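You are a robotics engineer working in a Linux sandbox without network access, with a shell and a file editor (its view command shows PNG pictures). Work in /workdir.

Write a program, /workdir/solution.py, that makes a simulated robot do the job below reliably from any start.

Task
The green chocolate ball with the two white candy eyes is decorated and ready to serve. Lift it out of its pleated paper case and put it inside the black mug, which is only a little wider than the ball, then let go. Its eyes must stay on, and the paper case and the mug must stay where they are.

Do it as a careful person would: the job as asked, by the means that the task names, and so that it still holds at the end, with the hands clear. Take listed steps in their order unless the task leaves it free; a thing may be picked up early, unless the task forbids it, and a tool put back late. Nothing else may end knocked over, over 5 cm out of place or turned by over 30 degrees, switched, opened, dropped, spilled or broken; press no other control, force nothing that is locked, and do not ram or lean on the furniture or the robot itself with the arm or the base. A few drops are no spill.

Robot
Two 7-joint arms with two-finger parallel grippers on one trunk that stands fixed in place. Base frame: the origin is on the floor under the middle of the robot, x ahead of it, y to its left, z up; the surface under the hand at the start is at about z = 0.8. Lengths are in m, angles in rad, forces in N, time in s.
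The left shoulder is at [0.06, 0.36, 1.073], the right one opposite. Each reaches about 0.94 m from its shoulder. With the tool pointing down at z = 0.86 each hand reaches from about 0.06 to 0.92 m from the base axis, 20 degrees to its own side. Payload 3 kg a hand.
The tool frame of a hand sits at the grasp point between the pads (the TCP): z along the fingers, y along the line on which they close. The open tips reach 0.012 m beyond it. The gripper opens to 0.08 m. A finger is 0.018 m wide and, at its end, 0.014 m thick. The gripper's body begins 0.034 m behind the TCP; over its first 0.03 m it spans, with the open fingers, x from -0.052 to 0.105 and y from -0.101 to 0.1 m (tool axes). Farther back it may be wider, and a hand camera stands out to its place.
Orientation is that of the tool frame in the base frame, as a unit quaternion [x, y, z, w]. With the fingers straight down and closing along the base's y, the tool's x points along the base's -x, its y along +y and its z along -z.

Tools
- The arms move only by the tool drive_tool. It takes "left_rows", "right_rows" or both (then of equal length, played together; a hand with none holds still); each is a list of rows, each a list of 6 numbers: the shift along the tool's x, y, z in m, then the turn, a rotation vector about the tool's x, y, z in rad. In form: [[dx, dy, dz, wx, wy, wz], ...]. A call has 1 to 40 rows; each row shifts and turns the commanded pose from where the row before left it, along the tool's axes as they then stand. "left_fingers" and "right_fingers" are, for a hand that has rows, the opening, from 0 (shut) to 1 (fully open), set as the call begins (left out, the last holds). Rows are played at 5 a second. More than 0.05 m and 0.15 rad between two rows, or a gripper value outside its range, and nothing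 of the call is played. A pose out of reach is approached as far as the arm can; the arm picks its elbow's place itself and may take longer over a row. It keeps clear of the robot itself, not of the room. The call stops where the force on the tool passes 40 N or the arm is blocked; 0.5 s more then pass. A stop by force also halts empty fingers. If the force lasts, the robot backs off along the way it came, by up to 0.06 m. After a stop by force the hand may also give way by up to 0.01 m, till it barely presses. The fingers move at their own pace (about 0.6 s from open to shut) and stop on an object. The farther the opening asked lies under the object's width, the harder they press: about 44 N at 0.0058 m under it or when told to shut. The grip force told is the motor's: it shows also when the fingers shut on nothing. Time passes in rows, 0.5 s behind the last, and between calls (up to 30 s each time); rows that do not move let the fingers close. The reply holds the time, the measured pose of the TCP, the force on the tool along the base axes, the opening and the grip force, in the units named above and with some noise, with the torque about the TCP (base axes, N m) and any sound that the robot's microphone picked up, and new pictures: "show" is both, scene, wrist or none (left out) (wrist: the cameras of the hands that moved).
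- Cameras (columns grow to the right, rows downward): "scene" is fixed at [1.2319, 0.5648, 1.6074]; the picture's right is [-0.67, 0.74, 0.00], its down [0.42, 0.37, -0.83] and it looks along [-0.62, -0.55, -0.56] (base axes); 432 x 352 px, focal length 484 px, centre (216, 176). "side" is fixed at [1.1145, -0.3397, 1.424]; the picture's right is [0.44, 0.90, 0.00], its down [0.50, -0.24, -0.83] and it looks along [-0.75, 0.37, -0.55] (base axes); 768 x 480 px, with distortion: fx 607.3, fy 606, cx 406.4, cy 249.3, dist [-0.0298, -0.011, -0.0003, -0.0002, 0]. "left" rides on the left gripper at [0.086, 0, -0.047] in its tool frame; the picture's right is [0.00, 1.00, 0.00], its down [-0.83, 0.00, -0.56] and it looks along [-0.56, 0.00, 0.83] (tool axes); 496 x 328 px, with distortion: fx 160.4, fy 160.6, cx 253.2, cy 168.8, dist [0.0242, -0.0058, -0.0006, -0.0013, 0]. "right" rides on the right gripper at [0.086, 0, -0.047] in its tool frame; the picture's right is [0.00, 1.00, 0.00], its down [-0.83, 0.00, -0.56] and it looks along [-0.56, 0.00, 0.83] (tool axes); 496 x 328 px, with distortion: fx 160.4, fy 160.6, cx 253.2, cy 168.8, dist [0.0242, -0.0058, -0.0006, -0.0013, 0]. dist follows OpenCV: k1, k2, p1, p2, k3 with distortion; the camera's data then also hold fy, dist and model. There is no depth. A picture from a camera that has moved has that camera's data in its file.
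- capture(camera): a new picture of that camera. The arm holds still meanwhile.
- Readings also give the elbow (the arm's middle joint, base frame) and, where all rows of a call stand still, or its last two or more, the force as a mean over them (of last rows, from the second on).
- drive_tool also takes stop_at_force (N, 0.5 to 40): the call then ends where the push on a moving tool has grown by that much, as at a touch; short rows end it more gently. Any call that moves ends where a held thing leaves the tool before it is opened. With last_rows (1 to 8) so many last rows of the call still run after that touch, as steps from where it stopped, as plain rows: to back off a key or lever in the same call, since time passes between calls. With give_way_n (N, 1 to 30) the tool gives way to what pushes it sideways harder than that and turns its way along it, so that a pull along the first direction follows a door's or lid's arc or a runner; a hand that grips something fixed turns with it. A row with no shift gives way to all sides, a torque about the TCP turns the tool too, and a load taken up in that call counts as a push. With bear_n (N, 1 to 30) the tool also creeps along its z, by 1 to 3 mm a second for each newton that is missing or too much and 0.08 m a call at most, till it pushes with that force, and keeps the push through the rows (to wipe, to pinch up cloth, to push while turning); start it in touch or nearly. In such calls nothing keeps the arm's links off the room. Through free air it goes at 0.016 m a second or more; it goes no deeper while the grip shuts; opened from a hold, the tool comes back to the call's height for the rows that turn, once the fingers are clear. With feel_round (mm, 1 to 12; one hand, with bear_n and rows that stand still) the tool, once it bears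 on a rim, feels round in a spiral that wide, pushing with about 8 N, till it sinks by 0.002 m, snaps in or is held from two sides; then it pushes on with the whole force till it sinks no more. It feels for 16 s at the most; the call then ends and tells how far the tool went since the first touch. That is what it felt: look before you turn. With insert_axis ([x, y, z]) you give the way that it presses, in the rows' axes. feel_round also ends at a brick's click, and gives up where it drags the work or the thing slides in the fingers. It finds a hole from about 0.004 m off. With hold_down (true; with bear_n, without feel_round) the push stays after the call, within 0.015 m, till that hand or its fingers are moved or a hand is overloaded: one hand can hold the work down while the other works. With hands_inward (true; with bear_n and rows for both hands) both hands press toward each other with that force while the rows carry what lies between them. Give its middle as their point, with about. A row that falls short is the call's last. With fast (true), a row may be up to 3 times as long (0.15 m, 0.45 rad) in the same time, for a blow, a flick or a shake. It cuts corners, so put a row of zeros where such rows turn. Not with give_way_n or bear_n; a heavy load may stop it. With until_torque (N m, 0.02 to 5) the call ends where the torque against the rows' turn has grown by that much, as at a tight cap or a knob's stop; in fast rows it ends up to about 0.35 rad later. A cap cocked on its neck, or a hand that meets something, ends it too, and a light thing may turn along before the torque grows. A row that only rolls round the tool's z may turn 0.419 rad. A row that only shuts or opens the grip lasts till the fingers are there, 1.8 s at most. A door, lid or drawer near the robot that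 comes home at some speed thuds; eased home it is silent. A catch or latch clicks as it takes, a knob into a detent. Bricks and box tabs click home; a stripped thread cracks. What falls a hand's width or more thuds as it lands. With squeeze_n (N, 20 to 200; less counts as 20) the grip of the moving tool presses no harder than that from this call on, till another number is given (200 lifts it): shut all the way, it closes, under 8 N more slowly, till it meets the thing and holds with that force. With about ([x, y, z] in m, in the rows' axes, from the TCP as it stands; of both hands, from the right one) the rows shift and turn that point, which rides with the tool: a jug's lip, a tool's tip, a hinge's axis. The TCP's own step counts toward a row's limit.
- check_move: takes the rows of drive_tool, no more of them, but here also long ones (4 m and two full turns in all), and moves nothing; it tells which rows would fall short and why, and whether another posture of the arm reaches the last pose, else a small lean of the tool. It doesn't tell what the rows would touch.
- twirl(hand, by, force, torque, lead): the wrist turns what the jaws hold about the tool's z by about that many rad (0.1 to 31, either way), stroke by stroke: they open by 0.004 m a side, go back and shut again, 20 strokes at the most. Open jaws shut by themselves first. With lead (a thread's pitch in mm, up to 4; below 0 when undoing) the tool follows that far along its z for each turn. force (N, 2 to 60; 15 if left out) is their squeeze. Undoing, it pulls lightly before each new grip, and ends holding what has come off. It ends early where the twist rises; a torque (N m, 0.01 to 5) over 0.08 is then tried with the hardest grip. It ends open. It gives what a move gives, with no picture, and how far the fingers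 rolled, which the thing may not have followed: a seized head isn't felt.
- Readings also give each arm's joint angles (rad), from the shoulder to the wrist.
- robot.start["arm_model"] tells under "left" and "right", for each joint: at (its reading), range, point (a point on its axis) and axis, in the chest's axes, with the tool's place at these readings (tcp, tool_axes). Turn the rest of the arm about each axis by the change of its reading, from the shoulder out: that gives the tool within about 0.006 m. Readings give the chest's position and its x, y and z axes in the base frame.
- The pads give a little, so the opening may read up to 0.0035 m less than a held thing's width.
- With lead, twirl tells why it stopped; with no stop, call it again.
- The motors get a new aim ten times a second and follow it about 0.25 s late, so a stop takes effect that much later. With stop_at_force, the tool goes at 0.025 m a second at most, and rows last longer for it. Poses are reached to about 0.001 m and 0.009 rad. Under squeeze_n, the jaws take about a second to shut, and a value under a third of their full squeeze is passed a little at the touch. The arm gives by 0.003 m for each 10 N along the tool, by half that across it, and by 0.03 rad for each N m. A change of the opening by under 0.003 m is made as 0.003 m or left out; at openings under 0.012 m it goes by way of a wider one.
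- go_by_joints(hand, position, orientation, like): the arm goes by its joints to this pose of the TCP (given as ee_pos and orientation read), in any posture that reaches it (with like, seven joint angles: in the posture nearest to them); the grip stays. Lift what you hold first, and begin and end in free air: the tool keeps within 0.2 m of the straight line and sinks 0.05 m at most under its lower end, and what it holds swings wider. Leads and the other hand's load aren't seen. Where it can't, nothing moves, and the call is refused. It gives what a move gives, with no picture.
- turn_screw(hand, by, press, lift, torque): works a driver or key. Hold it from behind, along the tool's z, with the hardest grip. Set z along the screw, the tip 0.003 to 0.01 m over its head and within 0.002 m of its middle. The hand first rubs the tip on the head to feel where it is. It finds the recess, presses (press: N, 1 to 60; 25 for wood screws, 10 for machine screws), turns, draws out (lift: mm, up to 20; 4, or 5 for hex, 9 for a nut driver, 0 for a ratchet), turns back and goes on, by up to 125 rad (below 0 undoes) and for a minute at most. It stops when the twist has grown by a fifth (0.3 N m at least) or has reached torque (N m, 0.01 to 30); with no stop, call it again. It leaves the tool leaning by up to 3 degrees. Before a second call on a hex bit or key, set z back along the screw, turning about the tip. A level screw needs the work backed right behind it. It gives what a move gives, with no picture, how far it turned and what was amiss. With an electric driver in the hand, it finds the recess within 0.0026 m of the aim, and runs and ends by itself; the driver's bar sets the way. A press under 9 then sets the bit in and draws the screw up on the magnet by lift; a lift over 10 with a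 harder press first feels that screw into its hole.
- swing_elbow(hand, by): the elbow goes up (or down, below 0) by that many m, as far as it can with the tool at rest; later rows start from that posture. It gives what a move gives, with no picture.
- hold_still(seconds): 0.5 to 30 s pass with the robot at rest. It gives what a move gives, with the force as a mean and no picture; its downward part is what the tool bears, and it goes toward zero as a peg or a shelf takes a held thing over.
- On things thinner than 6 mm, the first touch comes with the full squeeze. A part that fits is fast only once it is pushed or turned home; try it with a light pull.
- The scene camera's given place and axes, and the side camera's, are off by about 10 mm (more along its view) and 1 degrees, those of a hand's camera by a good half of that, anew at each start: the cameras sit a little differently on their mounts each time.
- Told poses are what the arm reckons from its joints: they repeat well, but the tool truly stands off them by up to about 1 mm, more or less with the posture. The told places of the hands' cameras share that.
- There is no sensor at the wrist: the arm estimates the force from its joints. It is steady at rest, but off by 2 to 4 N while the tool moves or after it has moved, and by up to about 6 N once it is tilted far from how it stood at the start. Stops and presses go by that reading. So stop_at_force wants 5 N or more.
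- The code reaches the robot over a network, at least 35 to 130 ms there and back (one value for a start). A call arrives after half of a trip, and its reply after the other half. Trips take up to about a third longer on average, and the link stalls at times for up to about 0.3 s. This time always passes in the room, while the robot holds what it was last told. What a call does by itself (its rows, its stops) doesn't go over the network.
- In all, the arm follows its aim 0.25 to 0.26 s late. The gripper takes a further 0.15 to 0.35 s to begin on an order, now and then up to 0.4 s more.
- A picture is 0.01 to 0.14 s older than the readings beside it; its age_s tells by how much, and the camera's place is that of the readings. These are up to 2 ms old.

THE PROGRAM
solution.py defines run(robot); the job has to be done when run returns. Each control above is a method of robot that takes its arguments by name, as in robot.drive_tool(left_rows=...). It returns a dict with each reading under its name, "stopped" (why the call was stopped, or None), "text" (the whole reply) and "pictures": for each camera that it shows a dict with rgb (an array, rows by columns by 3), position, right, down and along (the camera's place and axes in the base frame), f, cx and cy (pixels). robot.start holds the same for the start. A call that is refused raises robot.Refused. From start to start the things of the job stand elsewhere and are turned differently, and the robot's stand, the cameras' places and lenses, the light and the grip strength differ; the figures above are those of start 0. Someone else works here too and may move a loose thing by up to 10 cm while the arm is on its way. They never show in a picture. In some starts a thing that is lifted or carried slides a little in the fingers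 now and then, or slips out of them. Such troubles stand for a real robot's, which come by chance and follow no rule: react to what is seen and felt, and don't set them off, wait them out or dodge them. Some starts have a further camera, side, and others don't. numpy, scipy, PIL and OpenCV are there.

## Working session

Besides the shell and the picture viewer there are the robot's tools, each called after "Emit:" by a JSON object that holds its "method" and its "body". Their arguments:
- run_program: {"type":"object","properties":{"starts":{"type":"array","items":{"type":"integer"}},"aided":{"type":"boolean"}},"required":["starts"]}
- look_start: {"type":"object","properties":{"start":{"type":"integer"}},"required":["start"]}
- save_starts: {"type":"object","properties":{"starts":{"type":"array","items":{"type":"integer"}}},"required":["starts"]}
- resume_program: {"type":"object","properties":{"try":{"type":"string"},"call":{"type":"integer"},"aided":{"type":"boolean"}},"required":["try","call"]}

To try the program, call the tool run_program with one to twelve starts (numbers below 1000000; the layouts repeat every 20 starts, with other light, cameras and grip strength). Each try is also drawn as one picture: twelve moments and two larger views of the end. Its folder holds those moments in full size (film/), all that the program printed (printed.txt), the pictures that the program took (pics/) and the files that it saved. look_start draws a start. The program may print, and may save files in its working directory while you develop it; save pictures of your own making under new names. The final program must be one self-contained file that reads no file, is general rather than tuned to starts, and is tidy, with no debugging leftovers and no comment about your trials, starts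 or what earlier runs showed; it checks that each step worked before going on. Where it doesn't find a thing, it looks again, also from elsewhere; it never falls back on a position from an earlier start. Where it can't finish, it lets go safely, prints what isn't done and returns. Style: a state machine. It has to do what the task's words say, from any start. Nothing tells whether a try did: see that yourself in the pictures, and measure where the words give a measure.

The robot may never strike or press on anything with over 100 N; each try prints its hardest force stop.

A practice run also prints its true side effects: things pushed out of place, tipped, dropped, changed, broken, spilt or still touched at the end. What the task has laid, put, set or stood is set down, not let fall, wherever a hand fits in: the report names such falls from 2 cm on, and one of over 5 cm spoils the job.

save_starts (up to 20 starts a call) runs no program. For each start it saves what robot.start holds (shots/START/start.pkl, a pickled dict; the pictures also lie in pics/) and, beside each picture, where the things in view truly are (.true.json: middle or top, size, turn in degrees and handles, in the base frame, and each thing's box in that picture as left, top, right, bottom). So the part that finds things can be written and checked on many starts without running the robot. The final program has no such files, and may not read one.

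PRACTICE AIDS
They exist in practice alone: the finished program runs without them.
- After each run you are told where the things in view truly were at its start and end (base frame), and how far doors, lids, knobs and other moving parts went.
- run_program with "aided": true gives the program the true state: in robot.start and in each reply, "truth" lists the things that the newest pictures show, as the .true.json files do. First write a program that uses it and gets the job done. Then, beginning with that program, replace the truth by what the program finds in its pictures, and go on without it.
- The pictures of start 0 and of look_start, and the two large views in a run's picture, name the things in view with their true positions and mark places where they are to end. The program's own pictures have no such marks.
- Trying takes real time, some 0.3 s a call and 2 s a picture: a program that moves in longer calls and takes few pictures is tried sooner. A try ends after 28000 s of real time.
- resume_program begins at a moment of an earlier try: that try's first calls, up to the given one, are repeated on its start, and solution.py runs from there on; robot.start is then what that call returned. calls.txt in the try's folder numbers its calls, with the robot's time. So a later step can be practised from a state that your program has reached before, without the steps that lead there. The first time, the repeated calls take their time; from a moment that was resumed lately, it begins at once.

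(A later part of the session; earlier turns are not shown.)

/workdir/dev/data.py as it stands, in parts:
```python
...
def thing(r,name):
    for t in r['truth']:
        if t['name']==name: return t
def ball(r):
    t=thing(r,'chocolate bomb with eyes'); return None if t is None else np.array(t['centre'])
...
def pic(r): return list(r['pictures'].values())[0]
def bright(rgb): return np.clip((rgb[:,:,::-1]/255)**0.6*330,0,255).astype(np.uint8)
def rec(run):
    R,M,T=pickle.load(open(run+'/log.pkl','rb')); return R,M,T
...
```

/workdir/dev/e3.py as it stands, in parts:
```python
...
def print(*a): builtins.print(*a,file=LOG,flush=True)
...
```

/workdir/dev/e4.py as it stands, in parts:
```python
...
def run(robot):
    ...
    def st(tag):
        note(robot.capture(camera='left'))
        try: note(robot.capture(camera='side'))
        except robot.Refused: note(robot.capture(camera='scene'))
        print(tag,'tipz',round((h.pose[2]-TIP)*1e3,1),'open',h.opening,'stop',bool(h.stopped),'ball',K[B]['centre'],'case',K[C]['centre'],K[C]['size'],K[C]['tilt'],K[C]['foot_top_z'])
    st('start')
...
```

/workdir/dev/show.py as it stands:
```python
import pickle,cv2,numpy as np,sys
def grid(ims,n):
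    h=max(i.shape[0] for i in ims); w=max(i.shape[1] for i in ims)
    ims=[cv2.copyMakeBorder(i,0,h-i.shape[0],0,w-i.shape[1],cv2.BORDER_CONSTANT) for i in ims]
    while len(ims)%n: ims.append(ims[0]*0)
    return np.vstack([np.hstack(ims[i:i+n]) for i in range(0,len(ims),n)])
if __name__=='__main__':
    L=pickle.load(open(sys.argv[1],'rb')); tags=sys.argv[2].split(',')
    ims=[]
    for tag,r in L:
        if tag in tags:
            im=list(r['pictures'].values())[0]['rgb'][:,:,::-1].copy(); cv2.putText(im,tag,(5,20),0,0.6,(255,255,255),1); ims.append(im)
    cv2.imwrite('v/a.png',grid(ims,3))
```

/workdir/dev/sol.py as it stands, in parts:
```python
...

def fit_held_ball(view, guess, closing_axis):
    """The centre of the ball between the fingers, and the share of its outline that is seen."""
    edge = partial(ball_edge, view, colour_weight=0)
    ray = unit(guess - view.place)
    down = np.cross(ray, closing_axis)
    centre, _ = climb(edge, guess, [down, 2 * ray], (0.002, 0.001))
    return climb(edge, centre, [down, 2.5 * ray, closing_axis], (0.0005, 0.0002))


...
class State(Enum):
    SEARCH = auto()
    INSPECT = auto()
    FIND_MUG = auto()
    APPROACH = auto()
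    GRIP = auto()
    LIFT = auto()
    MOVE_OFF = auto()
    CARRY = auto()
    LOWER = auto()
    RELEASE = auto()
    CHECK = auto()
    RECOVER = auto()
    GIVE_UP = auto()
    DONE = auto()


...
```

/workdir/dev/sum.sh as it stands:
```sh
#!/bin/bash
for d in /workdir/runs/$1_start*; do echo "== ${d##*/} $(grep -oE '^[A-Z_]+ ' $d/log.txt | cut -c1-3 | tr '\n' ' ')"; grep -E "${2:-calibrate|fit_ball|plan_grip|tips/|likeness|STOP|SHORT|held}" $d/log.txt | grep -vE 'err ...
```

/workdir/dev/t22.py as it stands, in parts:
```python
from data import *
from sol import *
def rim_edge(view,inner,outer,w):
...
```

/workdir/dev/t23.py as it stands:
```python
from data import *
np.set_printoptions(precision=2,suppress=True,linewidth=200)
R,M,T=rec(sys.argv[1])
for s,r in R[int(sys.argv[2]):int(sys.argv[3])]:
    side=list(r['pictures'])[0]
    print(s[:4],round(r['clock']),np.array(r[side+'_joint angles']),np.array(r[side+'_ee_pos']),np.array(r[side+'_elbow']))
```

Emit:
{"method": "run_program", "body": {"starts": [62,70,63,65], "aided": true}}

```text
start 62: the program ran to its end; ended at 286 s after 141 calls; force stops 0; side effects: none; picture: runs/016_start62/film.png
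truly, at the start (base frame, m): chocolate bomb with eyes middle [0.811, 0.053, 0.833], turned -90.0 degrees; mug middle [0.528, 0.006, 0.847], turned 113.0 degrees; round piping nozzle middle [0.672, -0.394, 0.814], turned -4.0 degrees; short flameless candle middle [0.848, -0.188, 0.875], turned -50.0 degrees; grass piping nozzle middle [0.751, -0.394, 0.814], turned -177.0 degrees; round-tip piping bag middle [0.669, -0.488, 0.82]; grass-tip piping bag middle [0.752, -0.488, 0.821]
truly, at the end (base frame, m): chocolate bomb with eyes middle [0.826, 0.065, 0.833], turned -101.0 degrees; mug middle [0.528, 0.006, 0.847], turned 113.0 degrees; left eye of the bomb middle [0.822, 0.073, 0.866], turned -90.0 degrees; right eye of the bomb middle [0.826, 0.055, 0.865], turned -127.0 degrees; bat stopper middle [0.959, 0.003, 0.934], turned -95.0 degrees; food brush middle [0.885, 0.018, 0.842], turned -113.0 degrees; paper case of the bomb with eyes middle [0.826, 0.063, 0.816], turned -82.0 degrees; small bowl middle [0.87, -0.008, 0.82], turned -92.0 degrees; tall flameless candle middle [1.009, 0.115, 0.895], turned -90.0 degrees; string lights middle [0.911, 0.078, 0.81]; potion bottle middle [0.959, 0.003, 0.858], turned -95.0 degrees; skull stopper middle [0.956, -0.122, 0.945], turned -108.0 degrees; skeleton hand ornament middle [0.798, 0.218, 0.821], turned -90.0 degrees; lace cloth middle [0.937, 0.08, 0.8], its own corners [[0.638, 0.48, 0.8], [0.638, -0.32, 0.8], [1.235, -0.32, 0.8], [1.235, 0.48, 0.8]], 100% lying open; raven stopper middle [1.057, -0.065, 0.954], turned -98.0 degrees; resin skull middle [0.984, 0.262, 0.875], turned -50.0 degrees
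Not done: the mug was not found.

start 70: the program ran to its end; ended at 55 s after 33 calls; force stops 0; side effects: none; picture: runs/016_start70/film.png
truly, at the start (base frame, m): chocolate bomb with eyes middle [0.762, 0.053, 0.833], turned -90.0 degrees; mug middle [0.52, -0.014, 0.847], turned -107.0 degrees; left eye of the bomb middle [0.756, 0.059, 0.866], turned -79.0 degrees; skeleton hand ornament middle [0.748, 0.217, 0.821], turned -90.0 degrees; right eye of the bomb middle [0.763, 0.043, 0.866], turned -116.0 degrees; round piping nozzle middle [0.622, -0.394, 0.814], turned -4.0 degrees; paper case of the bomb with eyes middle [0.762, 0.05, 0.815], turned -70.0 degrees; short flameless candle middle [0.798, -0.188, 0.875], turned -50.0 degrees; grass piping nozzle middle [0.701, -0.394, 0.814], turned -177.0 degrees
truly, at the end (base frame, m): chocolate bomb with eyes middle [0.525, 0.005, 0.839], turned -62.0 degrees; mug middle [0.52, -0.014, 0.847], turned -107.0 degrees; right eye of the bomb middle [0.525, 0.023, 0.868], turned -95.0 degrees; left eye of the bomb middle [0.512, 0.03, 0.858], turned -39.0 degrees; paper case of the bomb with eyes middle [0.758, 0.049, 0.816], turned -78.0 degrees; short flameless candle middle [0.798, -0.188, 0.875], turned -50.0 degrees; food brush middle [0.833, 0.02, 0.842], turned -111.0 degrees; small bowl middle [0.817, -0.006, 0.82], turned -90.0 degrees; bat stopper middle [0.909, 0.003, 0.934], turned -95.0 degrees; skull stopper middle [0.906, -0.122, 0.945], turned -108.0 degrees; string lights middle [0.861, 0.078, 0.81]; potion bottle middle [0.909, 0.003, 0.858], turned -95.0 degrees; skeleton hand ornament middle [0.748, 0.217, 0.821], turned -90.0 degrees; potion bottle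 middle [0.906, -0.122, 0.864], turned -108.0 degrees; lace cloth middle [0.887, 0.08, 0.8], its own corners [[0.588, 0.48, 0.8], [0.588, -0.32, 0.8], [1.185, -0.32, 0.8], [1.185, 0.48, 0.8]], 100% lying open; tall flameless candle middle [0.959, 0.115, 0.895], turned -90.0 degrees
The ball is in the mug.

start 63: the program ran to its end; ended at 136 s after 73 calls; force stops 0; side effects: none; picture: runs/016_start63/film.png
truly, at the start (base frame, m): chocolate bomb with eyes middle [0.762, 0.053, 0.833], turned -90.0 degrees; mug middle [0.413, 0.022, 0.847], turned -42.0 degrees; short flameless candle middle [0.798, -0.188, 0.875], turned -50.0 degrees; skull stopper middle [0.906, -0.122, 0.945], turned -108.0 degrees; skeleton hand ornament middle [0.748, 0.217, 0.821], turned -90.0 degrees; round piping nozzle middle [0.622, -0.394, 0.814], turned -4.0 degrees
truly, at the end (base frame, m): chocolate bomb with eyes middle [0.402, 0.035, 0.839], turned -91.0 degrees; mug middle [0.414, 0.022, 0.847], turned -42.0 degrees; right eye of the bomb middle [0.403, 0.025, 0.872], turned -117.0 degrees; left eye of the bomb middle [0.396, 0.041, 0.872], turned -80.0 degrees; paper case of the bomb with eyes middle [0.764, 0.059, 0.815], turned -59.0 degrees; short flameless candle middle [0.798, -0.188, 0.875], turned -50.0 degrees; small bowl middle [0.817, -0.006, 0.82], turned -90.0 degrees; food brush middle [0.833, 0.02, 0.842], turned -111.0 degrees
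The ball is in the mug.

start 65: the program ran to its end; ended at 128 s after 66 calls; force stops 0; side effects: none; picture: runs/016_start65/film.png
truly, at the start (base frame, m): chocolate bomb with eyes middle [0.762, 0.053, 0.833], turned -90.0 degrees; mug middle [0.388, 0.019, 0.847], turned 20.0 degrees; skeleton hand ornament middle [0.748, 0.217, 0.821], turned -90.0 degrees; short flameless candle middle [0.798, -0.188, 0.875], turned -50.0 degrees; left eye of the bomb middle [0.756, 0.059, 0.866], turned -79.0 degrees; right eye of the bomb middle [0.763, 0.043, 0.866], turned -116.0 degrees; round piping nozzle middle [0.622, -0.394, 0.814], turned -4.0 degrees
truly, at the end (base frame, m): chocolate bomb with eyes middle [0.372, 0.013, 0.839], turned -131.0 degrees; mug middle [0.388, 0.019, 0.847], turned 20.0 degrees; right eye of the bomb middle [0.367, 0.005, 0.872], turned -157.0 degrees; left eye of the bomb middle [0.372, 0.022, 0.872], turned -120.0 degrees; paper case of the bomb with eyes middle [0.764, 0.051, 0.815], turned -81.0 degrees
The ball is in the mug.
```

```bash
cd /workdir; dev/sum.sh 016 "INJECT|STOP|SHORT|tips/|likeness|GIVE|held|carry z" 800 | sed -E 's/the held thing left the tool; the commanded pose is now the measured one/OUT/g; s/the force on the tool changed[^|]*/FORCE/g; s/fit_held_ball/H/g' | cut -c1-700
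```

```text
== 016_start62 SEA INS FIN APP GRI INS APP GRI LIF INS APP GRI LIF INS APP GRI LIF MOV CAR FIN FIN FIN FIN FIN FIN FIN FIN FIN FIN FIN FIN FIN FIN FIN FIN FIN FIN FIN FIN FIN FIN FIN GIV END 
INJECT nomug|LIFT open 0.0627 tips/ball [ 3.4 -1. 1.5]|case_likeness 0.14|STOP stopped in row 6 (left hand): FORCE|SHORT [826.2 60.2 845.8] [ -0.3 -0.2 0.6 -2. 0.3 -10. ]|LIFT open 0.0624 tips/ball [2.4 1.1 3. ]|case_likeness 0.33|LIFT open 0.0624 tips/ball [1.9 3.2 3.8]|case_likeness 0.41|H 0.63 off [-4.2 4.2 7.5] err [-3.7 3.9 12.4]|carry z 0.947|carry z 1.048|carry z 1.048|carry z 1.048|carry z 1.048|carry z 1.048|carry z 1.048|carry z 1.048|carry z 1.048|carry z 1.048|carry z 1.048|carry z 1.048|carry z 1.048|SHORT [ 430.7 -267.4 1168.3] [ 5.6 0.7 2.2 7.3 5.7 -6.9]|carry z 1.048|carry z 1.048|carry z 1.048|carry z 1.048|carry z 1.048|carry z
== 016_start63 SEA INS FIN APP GRI LIF INS APP GRI INS APP GRI LIF MOV CAR LOW REL CHE END 
INJECT low|LIFT open 0.0621 tips/ball [ 5.8 0.8 -0.5]|case_likeness 0.34|STOP stopped in row 5 (left hand): FORCE|SHORT [767. 53.6 843.6] [-0. -0.5 1.1 -1.1 3.9 6.5]|LIFT open 0.0622 tips/ball [ 4. 0.8 -3.2]|case_likeness 0.65|H 0.69 off [-1.6 3.5 2.9] err [ 0.7 2.2 -0.3]|carry z 0.952|H 0.79 off [1.2 2.3 2.4] err [ 3.1 0.7 -1.7]|STOP stopped in row 5 (left hand): FORCE|SHORT [404.4 33. 905.6] [ 0.4 0.1 2.2 1.3 -0.7 -1.9]|RELEASE open 0.0622 tips/mug [ 5.9 -1.6 0.8]|
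== 016_start65 SEA INS FIN APP GRI INS APP GRI INS APP GRI LIF MOV CAR LOW REL CHE END 
INJECT low|STOP stopped in row 6 (left hand): FORCE|SHORT [763.7 52.1 843.9] [ 0.3 -0.3 1.4 -1.3 1.6 -5.4]|LIFT open 0.0619 tips/ball [ 1.1 1.8 -2.3]|case_likeness 0.81|H 0.75 off [-1.4 0.4 4.8] err [-0.6 0.7 1.8]|carry z 0.952|H 0.84 off [-0.1 0.9 -1. ] err [ 1.1 -0.1 1. ]|RELEASE open 0.0612 tips/mug [2.4 0.3 0.9]|
== 016_start70 SEA INS FIN APP APP GRI LIF MOV CAR LOW REL CHE END 
INJECT low|SHORT [772.7 38.8 970.5] [-8.2 3.5 17. -2.2 0.8 -0.5]|LIFT open 0.0619 tips/ball [ 0.3 -1.6 -0.6]|case_likeness 0.64|H 0.77 off [1. 1.2 2.5] err [0.9 0.2 0.8]|carry z 0.955|H 0.72 off [-1. 2.2 2.7] err [-0.8 2.2 0.7]|RELEASE open 0.0619 tips/mug [ 1.3 -1.9 1.7]|
```

```bash
cd /workdir; head -62 runs/016_start62/log.txt | cut -c1-150 | grep -vE 'mugs|find_eyes|sphere|86[5-9]\.|87[0-9]\.'; echo; sed -n '/INJECT/,/^GRIP/p' runs/016_start70/log.txt | cut -c1-150; cd dev; python t23.py ../runs/016_start70 6 10
```

```text
SEARCH t=0  
INSPECT t=4 left [ 419.4    0.1 1169.9] open 0.0801 
   elbow 0.565 0.422 None
   elbow 0.611 0.428 None
    calibrate [  4.8   0.8 -14.3  -7.5 -10.5  -3.8] table 0.7983
    fit_ball [812.9  50.5 832.3] err [ 1.9 -2.5 -0.7] col [75.4 62.4 63.8 69.9 62.6]
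    fit_ball [813.4  50.  830.8] err [ 2.4 -3.  -2.2] col [73.8 62.6 64.5 70.1 61.6]
FIND_MUG t=21 left [ 836.8    4.7 1047.7] open 0.0801 
   INJECT nomug
APPROACH t=29 left [ 582.9  -48.8 1058.3] open 0.0801 
    plan_grip left off [-1.5  0.1 12.5] turn 0.30 lean 0.12 -0.01
    fit_ball [813.4  53.9 830.8] err [ 2.4  0.9 -2.2] col [72.3]
    fit_ball [815.6  54.9 830.8] err [ 4.6  1.9 -2.2] col [71.5]
GRIP t=36 left [805.6  50.5 896.8] open 0.0801 
INSPECT t=44 left [797.7  56.9 972. ] open 0.0801 
    fit_ball [826.2  56.1 831.5] err [ 2.2 -2.9 -1.5] col [70.7 61.3 55.2 68.8 65.6]
    fit_ball [826.2  56.1 830.8] err [ 2.2 -2.9 -2.2] col [71.  61.3 56.2 68.9 65.5]
APPROACH t=60 left [ 843.8    0.8 1045.4] open 0.0801 
    plan_grip left off [-1.6  3.4 15.3] turn -0.75 lean 0.10 -0.22
    fit_ball [828.4  55.6 830.8] err [ 4.4 -3.4 -2.2] col [52.5]
    fit_ball [827.9  56.6 830.8] err [ 3.9 -2.4 -2.2] col [53.7]
GRIP t=70 left [818.9  70.3 897.2] open 0.0801 
LIFT t=76 left [826.3  60.6 846.2] open 0.0627 tips/ball [ 3.4 -1.   1.5]
    case_likeness 0.14
   STOP stopped in row 6 (left hand): the force on the tool changed by as much as was asked; the commanded pose now lies on the row's line, as far alo
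   SHORT [826.2  60.2 845.8] [ -0.3  -0.2   0.6  -2.    0.3 -10. ]
INSPECT t=84 left [812.8  88.2 972.2] open 0.0796 
    fit_ball [827.4  57.4 831.5] err [ 1.4 -1.6 -1.5] col [75.  62.4 56.  72.5 67.1]
    fit_ball [827.4  57.4 830.8] err [ 1.4 -1.6 -2.2] col [74.9 62.4 56.4 72.4 66.9]
APPROACH t=101 left [ 858.1    8.  1046.3] open 0.0796 
    plan_grip left off [-2.7  1.5 16.9] turn -0.15 lean 0.16 -0.09
    fit_ball [826.9  60.1 830.8] err [ 0.9  1.1 -2.2] col [64.9]
    fit_ball [830.6  59.6 830.8] err [ 4.6  0.6 -2.2] col [55.6]
GRIP t=113 left [816.3  63.9 899.2] open 0.0796 
LIFT t=118 left [826.5  61.2 847.8] open 0.0624 tips/ball [2.4 1.1 3. ]
    case_likeness 0.33
INSPECT t=126 left [807.4  73.2 974.2] open 0.0801 
    fit_ball [827.9  59.6 831.3] err [ 0.9 -1.4 -1.7] col [68.9 61.1 55.7 72.3 64.6]
    fit_ball [827.9  59.6 830.8] err [ 0.9 -1.4 -2.2] col [68.6 61.4 56.  72.3 64.5]
APPROACH t=142 left [ 859.4   10.4 1046.6] open 0.0801 
    plan_grip left off [-3.   1.7 18.9] turn -0.15 lean 0.16 -0.09
    fit_ball [831.8  62.3 830.8] err [ 4.8  1.3 -2.2] col [64.4]
    fit_ball [831.8  62.3 830.8] err [ 4.8  1.3 -2.2] col [56.1]
GRIP t=154 left [816.2  66.3 902. ] open 0.0801 

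   INJECT low
APPROACH t=28 left [ 576.7  -38.9 1058.8] open 0.0801 
    plan_grip left off [ 0.7 -0.8  8.5] turn -0.45 lean -0.08 0.09
   SHORT [772.7  38.8 970.5] [-8.2  3.5 17.  -2.2  0.8 -0.5]
APPROACH t=31 left [764.5  42.3 987.5] open 0.0801 
    plan_grip left off [ 0.8  1.1 11.2] turn -0.75 lean -0.07 -0.09
    fit_ball [762.4  51.4 833. ] err [ 0.4 -1.6 -0. ] col [54.5]
    fit_ball [761.4  53.1 833. ] err [-0.6  0.1 -0. ] col [48.4]
GRIP t=37 left [766.8  57.6 897. ] open 0.0801 
FIND 28 [ 0.67  0.33 -0.01  1.66  0.01  1.15 -0.01] [ 0.58 -0.04  1.06] [0.2  0.25 1.35]
APPR 33 [ 0.35  0.89  0.03  0.96  0.09  1.33 -0.82] [0.77 0.07 0.97] [0.34 0.26 1.21]
APPR 37 [ 0.35  0.94  0.04  1.07  0.09  1.16 -0.82] [0.77 0.06 0.9 ] [0.34 0.25 1.19]
LIFT 44 [ 0.35  0.94  0.05  1.08  0.08  1.16 -0.82] [0.77 0.06 0.9 ] [0.34 0.25 1.19]
```

```bash
cd /workdir/dev; cat > t24.py <<'E'
from data import *
from sol import *
R,M,T=rec('/workdir/runs/016_start62')
ims=[]
for s,r in R:
    if s in('APPROACH','LIFT','MOVE_OFF'):
        im=bright(pic(r)['rgb'])[90:328,120:390]; im=cv2.resize(im,None,fx=1.3,fy=1.3); cv2.putText(im,f'{s} {r["clock"]:.0f}',(2,14),0,0.5,(255,255,255),1); ims.append(im)
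        c=thing(r,'paper case of the bomb with eyes'); print(s,round(r['clock']),ball(r),c and (c['centre'],c['tilt'],c['foot_top_z']))
while len(ims)%4: ims.append(ims[0]*0)
cv2.imwrite('/workdir/v/g62.png',np.vstack([np.hstack(ims[i:i+4]) for i in range(0,len(ims),4)]))
E
sed -i 's/^from sol import \*/from sol import *\nnp.set_printoptions(precision=3)/' t24.py; python t24.py
```

```text
APPROACH 32 [0.811 0.053 0.833] ([0.812, 0.05, 0.815], 0, [0.8, 0.829])
APPROACH 36 [0.811 0.053 0.833] ([0.812, 0.05, 0.815], 0, [0.8, 0.829])
APPROACH 66 [0.824 0.059 0.833] ([0.823, 0.056, 0.816], 0, [0.802, 0.831])
APPROACH 70 [0.824 0.059 0.833] ([0.823, 0.056, 0.816], 0, [0.802, 0.831])
LIFT 78 [0.82  0.071 0.884] ([0.82, 0.069, 0.868], 0, [0.853, 0.882])
APPROACH 109 [0.826 0.059 0.833] ([0.825, 0.057, 0.816], 0, [0.802, 0.831])
APPROACH 113 [0.826 0.059 0.833] ([0.825, 0.057, 0.816], 0, [0.802, 0.831])
LIFT 120 [0.819 0.066 0.885] ([0.818, 0.064, 0.869], 1, [0.854, 0.884])
APPROACH 150 [0.827 0.061 0.833] ([0.826, 0.06, 0.816], 0, [0.802, 0.831])
APPROACH 154 [0.827 0.061 0.833] ([0.826, 0.06, 0.816], 0, [0.802, 0.831])
LIFT 162 [0.82  0.069 0.886] ([0.819, 0.067, 0.87], 0, [0.856, 0.885])
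MOVE_OFF 163 [0.707 0.037 0.886] ([0.706, 0.035, 0.871], 0, [0.856, 0.885])
```

View /workdir/v/g62.png

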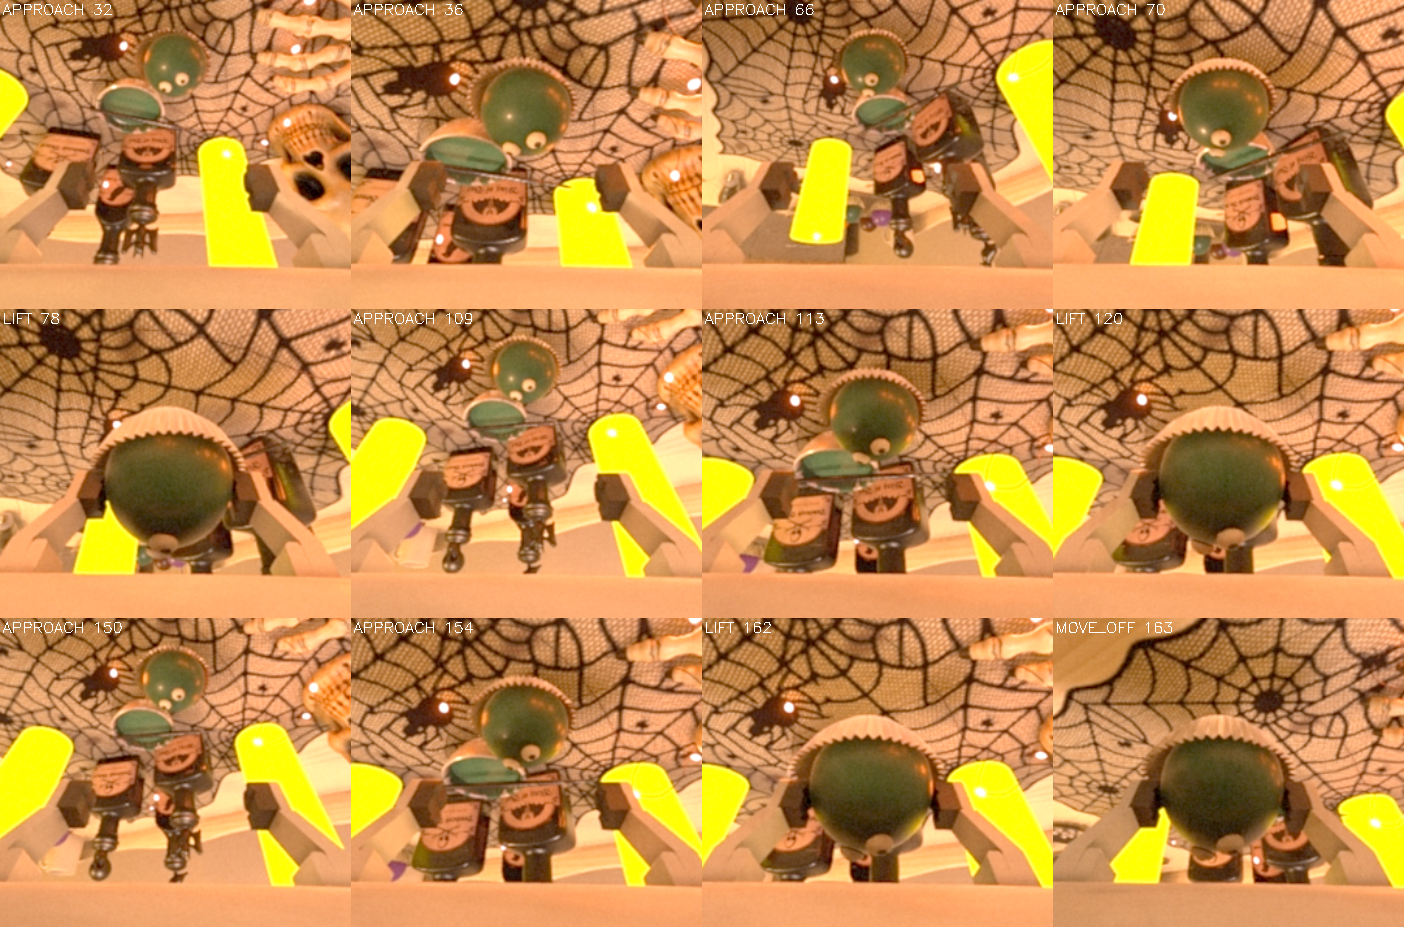

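```bash
cd /workdir; ls; wc -l src/*; cat build.sh; cat src/1_head.py; cat src/5_job.py
```

```text
build.sh
dev
mont.py
pics
runs
shots
solution.py
src
start0
tab.py
v
  192 src/1_head.py
   90 src/2_calib.py
  247 src/3_find.py
  190 src/4_hand.py
  383 src/5_job.py
 1102 total
#!/bin/bash
cd /workdir
cat src/1_head.py src/2_calib.py src/3_find.py src/4_hand.py src/5_job.py > dev/sol.py
cat dev/sol.py "$@" > solution.py
python -c "import ast;ast.parse(open('solution.py').read())"; wc -l solution.py
"""Lift the chocolate ball with the candy eyes out of its paper case and put it into the mug.

The hand camera is calibrated on the table top from a few views. The same views give the
ball, its eyes, the mug and a map of what stands around. A state machine then grips the
ball at its equator, lowers it into the mug's mouth as far as the fingers allow and lets go.
"""
from collections import Counter
from enum import Enum, auto
from functools import partial
from itertools import combinations, cycle

import cv2
import numpy as np
from scipy.ndimage import maximum_filter, median_filter
from scipy.optimize import least_squares
from scipy.spatial.transform import Rotation

# The things of the job (m).
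TABLE_GUESS = 0.8
BALL_RADIUS = 0.032
BALL_OUTLINE = 0.0311     # the glossy edge makes the ball look a little smaller
EYE_RADIUS = 0.005
CASE_RADIUS = 0.04
CASE_HEIGHT = 0.029
MUG_RADIUS = 0.039
MUG_HEIGHT = 0.095
MUG_FLOOR = 0.008
MUG_LIP = 0.0379          # where the pale lip meets the black glaze
TALLEST = 0.21            # nothing on the table is taken to be higher

# The robot (m, rad, N).
SHOULDER = np.array([0.06, 0.36, 1.073])
ARM_LENGTH = 0.705        # shoulder to wrist, short of full stretch
WRIST = np.array([0.088, 0.207])   # wrist joint beside and behind the TCP
CAMERA = np.array([0.086, 0.0, -0.047])
TIP = 0.012
PAD_HALF_WIDTH = 0.009
SQUEEZE = 20
TOUCH = 6
DEEPEST = 0.005           # of the fingertips past the equator: the palm stays off the eyes
CLEARANCE = 0.018         # under the carried ball
MUG_BERTH = 0.175         # a ball that is carried low stays this far from the mug's axis
TRAVEL_HEIGHT = 0.25      # of the TCP over the table
PARKED = np.array([0.35, 0.55, 1.2])

# Openings of the grip (m): narrower is empty, wider has paper or an eye under a pad.
EMPTY_GRIP = 0.05
BARE_GRIP = 0.0629
SLIDE = 0.00025           # the grip narrows as the ball slides out past the fingertips

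# Scores of a mug in a picture.
MUG_LIKELY = 0.45
MUG_SURE = 0.7

UP = np.array([0.0, 0.0, 1.0])
FLAT = np.eye(3)[:2]
POINTING_DOWN = np.diag([-1.0, 1.0, -1.0])
ANGLES = np.linspace(0, 2 * np.pi, 96, endpoint=False)
CIRCLE = np.column_stack([np.cos(ANGLES), np.sin(ANGLES), np.zeros_like(ANGLES)])


def unit(vector):
    return vector / np.linalg.norm(vector, axis=-1, keepdims=True)


def apart(a, b):
    """Horizontal distance between two points."""
    return float(np.hypot(a[0] - b[0], a[1] - b[1]))


def at_height(point, z):
    return np.array([point[0], point[1], z])


def blur(image, sigma):
    return cv2.GaussianBlur(image, (0, 0), sigma)


def lattice(*ranges):
    return np.stack(np.meshgrid(*ranges), -1).reshape(-1, len(ranges))


def level_grid(middle, half, cell, z):
    steps = np.arange(-half, half + cell / 2, cell)
    x, y = np.meshgrid(middle[0] + steps, middle[1] + steps)
    return np.stack([x, y, np.full_like(x, z)], -1)


def sphere_directions(count):
    height = np.linspace(-1, 1, count)
    turn = np.arange(count) * np.pi * (3 - np.sqrt(5))
    width = np.sqrt(1 - height ** 2)
    return np.column_stack([width * np.cos(turn), width * np.sin(turn), height])


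def climb(score, start, axes, steps):
    """Coarse-to-fine search along `axes` for the point with the best score."""
    offsets = lattice(*[np.arange(-4, 5)] * len(axes)) @ np.asarray(axes)
    best = np.array(start, float)
    for step in steps:
        trials = best + step * offsets
        scores = score(trials)
        best = trials[np.argmax(scores)]
    return best, float(scores.max())


def peaks(scores, grid, floor, spacing, count):
    """(grid point, score) of the highest local maxima of a score map."""
    found = (scores == maximum_filter(scores, spacing)) & (scores > floor)
    return sorted(zip(grid[found], scores[found]), key=lambda item: -item[1])[:count]


# ---------------------------------------------------------------- pictures

class View:
    """A picture with its camera model. `mount` corrects the told pose, in camera axes."""

    def __init__(self, picture, mount, holding=False):
        self.holding = holding
        self.focal = np.array([picture["f"], picture.get("fy", picture["f"])])
        self.centre = np.array([picture["cx"], picture["cy"]])
        self.dist = np.array(picture.get("dist", np.zeros(5)), float)
        told = np.column_stack([picture[key] for key in ("right", "down", "along")])
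        self.told_axes = Rotation.from_matrix(told).as_matrix()
        self.told_place = np.array(picture["position"], float)
        self.set_mount(mount)

        # Brightness and colour are taken relative to the lit part of the table.
        rgb = blur(picture["rgb"].astype(np.float32), 0.7)
        red, green, total = rgb[..., 0], rgb[..., 1], rgb.sum(2)
        lit = red > np.median(red)
        usual_green = np.median(green[lit] / red[lit]) * red
        self.light = total / np.median(total[lit])
        self.shade = np.log(self.light + 0.05)
        self.tint = (green - usual_green) / (green + usual_green + 12)
        self.green = self.tint * np.clip(3 - 3 * self.light, 0, 1)

    def set_mount(self, mount):
        self.place = self.told_place + self.told_axes @ mount[:3]
        self.axes = self.told_axes @ Rotation.from_rotvec(mount[3:]).as_matrix()

    def distort(self, xy):
        k1, k2, p1, p2, k3 = self.dist
        x, y = xy[..., 0], xy[..., 1]
        r2 = np.minimum(x * x + y * y, 4.5)
        gain = 1 + r2 * (k1 + r2 * (k2 + r2 * k3))
        return np.stack([x * gain + 2 * p1 * x * y + p2 * (r2 + 2 * x * x),
                         y * gain + p1 * (r2 + 2 * y * y) + 2 * p2 * x * y], -1)

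    def project(self, points):
        local = (np.asarray(points) - self.place) @ self.axes
        xy = local[..., :2] / np.maximum(local[..., 2:], 1e-6)
        return self.distort(np.clip(xy, -4, 4)) * self.focal + self.centre

    def shows(self, pixels):
        height, width = self.light.shape
        return np.all((pixels >= 1) & (pixels <= (width - 2, height - 2)), -1)

    def pixel_size(self, points):
        depth = (np.mean(np.atleast_2d(points), 0) - self.place) @ self.axes[:, 2]
        return max(depth, 0.02) / self.focal[0]

    def outline(self, centres, radius):
        """Pixels on the outlines of spheres: sphere by angle by 2."""
        offset = np.atleast_2d(centres) - self.place
        along = unit(offset)
        right = unit(np.cross(self.axes[:, 1], along))
        down = np.cross(along, right)
        sine = np.minimum(radius / np.linalg.norm(offset, axis=1), 0.95)[:, None, None]
        across = right[:, None] * CIRCLE[:, :1] + down[:, None] * CIRCLE[:, 1:2]
        return self.project(self.place + along[:, None] * np.sqrt(1 - sine ** 2) + across * sine)

    def ring(self, centres, radius):
        """Pixels on level circles: circle by angle by 2."""
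        return self.project(np.atleast_2d(centres)[:, None] + radius * CIRCLE)

    def past_fingers(self, points):
        """Whether the points are in the picture and not behind the fingers or a held ball."""
        local = (np.asarray(points) - self.place) @ self.axes
        side, low = (local[..., i] / np.maximum(local[..., 2], 1e-6) for i in (0, 1))
        behind = (low > 0.25) & (np.abs(side) > 0.27) & (np.abs(side) < 0.45 + 1.1 * low)
        if self.holding:
            behind |= np.hypot(side, np.minimum(low - 0.36, 0)) < 0.36
        return self.shows(self.project(points)) & ~behind


def sample(image, pixels):
    places = pixels.reshape(-1, pixels.shape[-2], 2).astype(np.float32)
    values = cv2.remap(image, places, None, cv2.INTER_LINEAR, borderMode=cv2.BORDER_REPLICATE)
    return values.reshape(pixels.shape[:-1])


# ---------------------------------------------------------------- the job

# Where to look over the table from: hand, x, y and the wrist's turn, in the order of use.
LOOKOUTS = [("left", 0.42, 0.0, 0.8), ("left", 0.55, 0.05, -1.0), ("left", 0.68, 0.05, -2.6),
            ("left", 0.45, 0.25, 0.7), ("right", 0.45, -0.3, 0.2), ("right", 0.65, -0.25, -2.6)]

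# Views round the ball: outward, across, height, yaw, lean outward, lean across.
INSPECTION = [(-0.12, -0.22, 0.36, 1.2, 0.0, 0.0), (-0.28, 0.0, 0.32, 0.3, 0.0, -0.35),
              (-0.1, 0.22, 0.33, -1.2, 0.0, 0.0), (0.0, 0.02, 0.32, -2.3, 0.25, 0.3),
              (0.1, -0.03, 0.33, -3.1, 0.5, 0.0)]

HIGH_HOVER = 0.13     # back from the grip, along the fingers
LOW_HOVER = 0.053


class State(Enum):
    SEARCH = auto()
    INSPECT = auto()
    FIND_MUG = auto()
    APPROACH = auto()
    GRIP = auto()
    LIFT = auto()
    MOVE_OFF = auto()
    CARRY = auto()
    LOWER = auto()
    RELEASE = auto()
    CHECK = auto()
    RECOVER = auto()
    GIVE_UP = auto()
    DONE = auto()


# How often each state may run, and what is amiss when it is needed more often than that.
LIMITS = {
    State.SEARCH: (24, "the ball with the eyes was not found"),
    State.INSPECT: (28, "the ball with the eyes was not found"),
    State.FIND_MUG: (24, "the mug was not found"),
    State.APPROACH: (18, "the ball could not be gripped and held"),
    State.CARRY: (20, "the ball could not be lowered into the mug"),
}


class Job:
    """The state machine. Each state is the method of its name and returns the next state."""

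    def __init__(self, robot):
        self.hands = {side: Hand(robot, side) for side in ("left", "right")}
        self.hand = None
        self.table = TABLE_GUESS
        self.ball_lookouts, self.mug_lookouts = cycle(LOOKOUTS), cycle(LOOKOUTS)
        self.ball_leads, self.mug_leads, self.ruled_out = [], [], []
        self.ball, self.eyes, self.heights = None, [], None
        self.home, self.first_views = None, []      # the ball's first place, and that scene
        self.mug, self.after_mug = None, State.APPROACH
        self.mug_fresh = False                      # measured since the ball was gripped
        self.case, self.spare = None, 0.003         # its place, and the pads' height over its rim
        self.grip_pose, self.shunned = None, []
        self.hover_view, self.held_at, self.grip_width = None, None, None
        self.problem = None

    def run(self):
        state, visits = State.SEARCH, Counter()
        while state is not State.DONE:
            visits[state] += 1
            if state in LIMITS and visits[state] > LIMITS[state][0]:
                state = self.fail(LIMITS[state][1])
            try:
                state = getattr(self, state.name.lower())()
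            except BallLost:
                self.hand.holding = False
                state = State.GIVE_UP if self.problem else State.RECOVER
            except self.hands["left"].robot.Refused as refusal:
                state = State.DONE if self.problem else self.fail(f"a move was refused ({refusal})")
        print(f"Not done: {self.problem}." if self.problem else "The ball is in the mug.")

    # ------------------------------------------------------------ helpers

    def fail(self, problem):
        self.problem = problem
        return State.GIVE_UP

    def travel(self, pose):
        return self.hand.travel(pose, self.table + TRAVEL_HEIGHT)

    def withdraw(self):
        self.hand.move(self.hand.in_reach(raised(self.hand.pose, self.table + TRAVEL_HEIGHT)))
        self.hand.open()

    def use(self, side):
        """Work with this hand from now on, with the other one out of its way."""
        if self.hand is not self.hands[side]:
            other = self.hands["right" if side == "left" else "left"]
            other.travel(np.r_[PARKED * (1, other.mirror, 1), 0, 0, 0], self.table + TRAVEL_HEIGHT)
            self.hand = self.hands[side]

    def side_for(self, point):
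        """The hand in use, unless the point is out of its easy reach and nearer to the other."""
        return min(self.hands.values(),
                   key=lambda hand: (max(apart(hand.shoulder, point), 0.85), hand is not self.hand)).side

    def look_out(self, side, x, y, turn):
        if not (self.hand and self.hand.holding):
            self.use(side)
        hand = self.hand
        yaw = hand.bearing((x, y)) + hand.mirror * turn
        self.travel(hand.in_reach(np.array([x, y, self.table + 0.37, yaw, 0, 0])))
        view = hand.look()
        self.mug_leads = [place for place, _ in mugs(view, self.table)[:2]]
        return view

    def sight_mug(self, expected):
        """Look down where the mug is expected: the view if it is there, else None."""
        self.travel(self.hand.facing(expected, CAMERA + (-0.02, 0, 0.21)))
        view = self.hand.look()
        for place, score in mugs(view, self.table)[:1]:
            if apart(place, expected) > 0.025:
                self.mug_leads.insert(0, place)
            elif score > MUG_SURE:
                self.mug, self.mug_leads, self.mug_fresh = place, [], self.hand.holding
                return view
        return None

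    def seek_mug(self, then):
        self.after_mug = then
        return State.FIND_MUG

    def inspect_again(self, place):
        self.ball_leads = [place]
        return State.INSPECT

    def is_new(self, place):
        """Whether the place was seen at first without a green thing on it, or is the ball's own."""
        shown = [ball_colour(view, place)[0] for view in self.first_views if view.past_fingers(place)]
        return apart(place, self.home) < 0.05 or (len(shown) > 0 and np.median(shown) < 0.2)

    def in_case(self):
        """Whether the ball is taken to lie in its case: until it is known to have left it."""
        return self.case is None or apart(self.ball, self.case) < 0.05

    def ball_leads_in(self, view):
        """The green, round things in a view that may be the ball, the likeliest first."""
        places = [place for place in green_balls(view, self.table)
                  if sum(apart(place, other) < 0.04 for other in self.ruled_out) < 2
                  and min(apart(place, hand.shoulder) for hand in self.hands.values()) < 0.92
                  and (self.home is None or self.is_new(place))]
        return sorted(places, key=lambda place: 1.5 * apart(place, view.place) - ball_colour(view, place)[0])

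    def held_in(self, view):
        """Where the view shows the ball's centre in the tool's frame."""
        hand = self.hand
        centre, seen = fit_held_ball(view, hand.pose[:3] + TIP * hand.axes[:, 2], hand.axes[:, 1])
        return (centre - hand.pose[:3]) @ hand.axes * (1, 0, 1) if seen > 0.4 else self.held_at

    def carry_to(self, goal):
        """Take the ball to a pose, no higher than needed to clear the mug and what is on the way."""
        way = np.linspace(self.hand.pose[:3], goal[:3], 30)[:, None]
        under_ball, under_body = (self.heights.highest(way + radius * CIRCLE[::6]) for radius in (0.045, 0.11))
        z = max(under_ball, self.mug[2]) + CLEARANCE + BALL_RADIUS + self.held_at[2]
        return self.hand.travel(goal, max(z, under_body - 0.02))

    def release_pose(self):
        """The pose with the ball in the mug's mouth and the fingertips just over the rim."""
        pose = self.hand.facing(self.mug, self.held_at)
        slope = tool_axes(pose)[2]
        pose[2] = self.mug[2] + 0.001 - TIP * slope[2] + PAD_HALF_WIDTH * abs(slope[0])
        return pose

    def resting(self, pose):
        """The pose lowered until the held ball lies on the table."""
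        centre = pose[:3] + tool_axes(pose) @ self.held_at
        return shifted(pose, (self.table + BALL_RADIUS - centre[2]) * UP)

    def set_down(self, pose):
        """Lower the ball onto what is under it, let go and draw back."""
        hand = self.hand
        hand.move(self.resting(pose), step=0.01, stop_at_force=TOUCH)
        hand.open()
        hand.move(drawn_back(hand.pose, HIGH_HOVER))

    def put_back(self):
        """Set the ball down where it was gripped, or else below the hand."""
        hover = drawn_back(self.grip_pose, LOW_HOVER)
        there = np.linalg.norm((self.hand.pose - hover)[:3]) < 0.02 or self.carry_to(hover)
        self.set_down(self.grip_pose if there else self.hand.pose)

    # ------------------------------------------------------------ states

    def search(self):
        """Look over the table from the next lookout."""
        self.ball_leads = self.ball_leads_in(self.look_out(*next(self.ball_lookouts)))[:2]
        return State.INSPECT if self.ball_leads else State.SEARCH

    def inspect(self):
        """View a lead from all round: calibrate, tell the ball by its eyes, map its surroundings."""
        aim = at_height(self.ball_leads.pop(0), self.table)
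        self.use(self.side_for(aim))
        hand, views = self.hand, []
        for placing in INSPECTION:
            self.travel(hand.viewpoint(aim, *placing))
            views.append(hand.look())
        if not hand.calibrated:
            result = calibrate(views, aim)
            if result is None:
                self.ball_leads = [self.home, aim] if self.home is not None else []
                return State.INSPECT if self.ball_leads else State.SEARCH
            (hand.mount, self.table), hand.calibrated = result, True
            for view in views:
                view.set_mount(hand.mount)

        near = [place for view in views[2:] for place in green_balls(view, self.table)
                if apart(place, aim) < 0.15]
        while near:
            rough, _ = climb(mean_over(views, ball_colour), near[0], np.eye(3), (0.004,))
            centre, colours = fit_ball(views, rough, np.eye(3))
            near = [place for place in near[1:] if apart(place, centre) > 0.02]
            eyes = find_eyes(views, centre)
            may_have_rolled = self.grip_pose is not None and self.is_new(centre)
            if (is_face(eyes) or may_have_rolled) and sorted(colours)[1] > 0.3 and is_sphere(views, centre):
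                return self.adopt(centre, eyes, views)
        self.ruled_out.append(aim)
        self.ball_leads = [place for place in self.ball_leads if apart(place, aim) > 0.1]
        return State.INSPECT if self.ball_leads else State.SEARCH

    def adopt(self, centre, eyes, views):
        """Take what the views of an inspection show as the scene to grip the ball in."""
        if abs(centre[2] - self.table - BALL_RADIUS) < 0.005:
            centre, _ = fit_ball(views, at_height(centre, self.table + BALL_RADIUS + 0.0005), FLAT)
        self.ball, self.eyes, self.ruled_out = centre, eyes, []
        self.heights = HeightMap(views, centre, self.table)
        self.heights.clear(centre, 0.045)
        if self.home is None:
            self.home, self.first_views = centre, views
        return State.APPROACH if self.mug is not None else self.seek_mug(State.APPROACH)

    def find_mug(self):
        """Confirm a lead from straight above it; without one, look out for more."""
        if not self.mug_leads:
            self.look_out(*next(self.mug_lookouts))
        elif self.sight_mug(self.mug_leads.pop(0)):
            return self.after_mug
        return State.FIND_MUG

    def approach(self):
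        """Come down over the ball with open fingers, making sure that it has not been moved."""
        self.use(self.side_for(self.ball))
        hand = self.hand
        if not hand.calibrated:
            return self.inspect_again(self.ball)
        self.heights.add(self.mug, MUG_RADIUS + 0.006)
        if self.in_case():
            lowest = self.table + CASE_HEIGHT + self.spare
        else:
            lowest = self.table + BALL_RADIUS / 2
            self.heights.add(self.case, CASE_RADIUS + 0.004)
        pose = plan_grip(hand, self.ball, self.eyes, self.mug, lowest, self.heights, self.shunned)
        if pose is None:
            return self.fail("the ball lies out of reach")
        if hand.opening < 0.078:
            hand.open()
        for distance in (HIGH_HOVER, LOW_HOVER):
            hover = drawn_back(pose, distance)
            if not (self.travel(hover) if distance == HIGH_HOVER else hand.move(hover, stop_at_force=TOUCH)):
                self.shunned.append(pose)
                return State.APPROACH
            self.hover_view = hand.look()
            seen, (colour,) = fit_ball([self.hover_view], self.ball, FLAT)
            if colour < 0.25 or apart(seen, self.ball) > 0.006:
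                return self.inspect_again((self.ball_leads_in(self.hover_view) + [self.ball])[0])
        closing = hand.axes[:, 1] * (1, 1, 0)
        self.grip_pose = shifted(pose, (seen - self.ball) @ closing * closing)
        return State.GRIP

    def grip(self):
        """Close gently on the ball, above the rim of its case."""
        hand = self.hand
        if hand.move(self.grip_pose, step=0.01, stop_at_force=TOUCH):
            hand.grip()
            if EMPTY_GRIP < hand.opening <= BARE_GRIP:
                hand.holding, self.grip_width, self.mug_fresh = True, hand.opening, False
                self.held_at = (self.ball - hand.pose[:3]) @ hand.axes * UP
                return State.LIFT
            if hand.opening > BARE_GRIP and self.in_case():
                self.spare = min(self.spare + 0.002, 0.008)
            hand.open()
        self.case = None
        self.shunned.append(self.grip_pose)
        hand.move(drawn_back(self.grip_pose, HIGH_HOVER))
        return self.inspect_again(self.ball)

    def lift(self):
        """Draw the ball out, and see that its case stays behind."""
        self.hand.move(drawn_back(self.grip_pose, LOW_HOVER), step=0.01)
        if self.in_case():
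            self.case = at_height(self.ball, self.table + CASE_HEIGHT)
            if case_likeness(self.hover_view, self.hand.look(), self.case) < 0.45 and self.spare < 0.008:
                self.put_back()
                self.spare += 0.002
                return self.inspect_again(self.ball)
        return State.MOVE_OFF

    def move_off(self):
        """Carry the ball low toward the mug, as far as the way is free.

        The case leaves room for the very fingertips only. A ball that has slid in that
        grip is set down, to be taken deeper.
        """
        hand, way = self.hand, []
        toward = unit((self.mug - hand.pose[:3]) * (1, 1, 0))
        for distance in np.arange(apart(hand.pose, self.mug) - MUG_BERTH, 0.01, -0.015)[::-1]:
            pose = shifted(hand.pose, distance * toward)
            if not is_free(self.heights, pose, BALL_POINTS, BODY_POINTS):
                break
            way.append(pose)
        if way:
            hand.move(way[-1])
        self.held_at = self.held_in(hand.look())
        if self.in_case() and hand.opening < self.grip_width - SLIDE:
            for pose in reversed(way):
                spot = pose[:3] + hand.axes @ self.held_at
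                if (apart(spot, self.case) > 2 * CASE_RADIUS and self.heights.is_level(spot)
                        and is_free(self.heights, self.resting(pose), FINGER_POINTS, BODY_POINTS)):
                    hand.move(pose)
                    self.set_down(pose)
                    return self.inspect_again(spot)
        return State.CARRY

    def carry(self):
        """Bring the ball over the mug's mouth, and see that the mug still stands there."""
        height = CLEARANCE + BALL_RADIUS + self.held_at[2] - TIP
        arrived = self.carry_to(shifted(self.release_pose(), height * UP))
        view = self.hand.look()
        centre, lip = fit_lip(view, self.mug, 0.003)
        if not arrived or lip < (0.15 if self.mug_fresh else 0.3) or apart(centre, self.mug) > 0.004:
            self.mug_leads = [self.mug]
            return self.seek_mug(State.CARRY)
        self.mug = (self.mug + centre) / 2
        self.held_at = (self.held_at + self.held_in(view)) / 2
        return State.LOWER

    def lower(self):
        """Lower the ball into the mouth as far as the fingers allow."""
        hand, pose = self.hand, self.release_pose()
        over = raised(pose, hand.pose[2])
        hand.move(shifted(over, -0.008 * UP), pose, step=0.01, stop_at_force=TOUCH)
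        if hand.pose[2] < pose[2] + 0.004 and apart(hand.pose, pose) < 0.004:
            return State.RELEASE
        hand.move(over)
        self.mug_leads = [self.mug]
        return self.seek_mug(State.CARRY)

    def release(self):
        """Let go, without dragging the fingers over the rim."""
        if self.hand.stopped:
            self.hand.move(shifted(self.hand.pose, 0.001 * UP))
        self.hand.open(0.95)
        return State.CHECK

    def check(self):
        """Look into the mug from above."""
        view = self.sight_mug(self.mug)
        if view is None:
            return self.seek_mug(State.CHECK)
        if is_dark_green(view, at_height(self.mug, self.table + MUG_FLOOR + BALL_RADIUS)):
            return State.DONE
        self.ball_lookouts, self.shunned = cycle(LOOKOUTS), []
        self.ball_leads = self.ball_leads_in(view)[:1]
        return State.INSPECT if self.ball_leads else State.SEARCH

    def recover(self):
        """The ball has slipped out: get clear, then see first whether it fell into the mug."""
        self.withdraw()
        return State.CHECK

    def give_up(self):
        """Set a held ball down, and leave the hand open and clear."""
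        if self.hand.holding:
            self.put_back()
        self.withdraw()
        return State.DONE


def run(robot):
    Job(robot).run()
```

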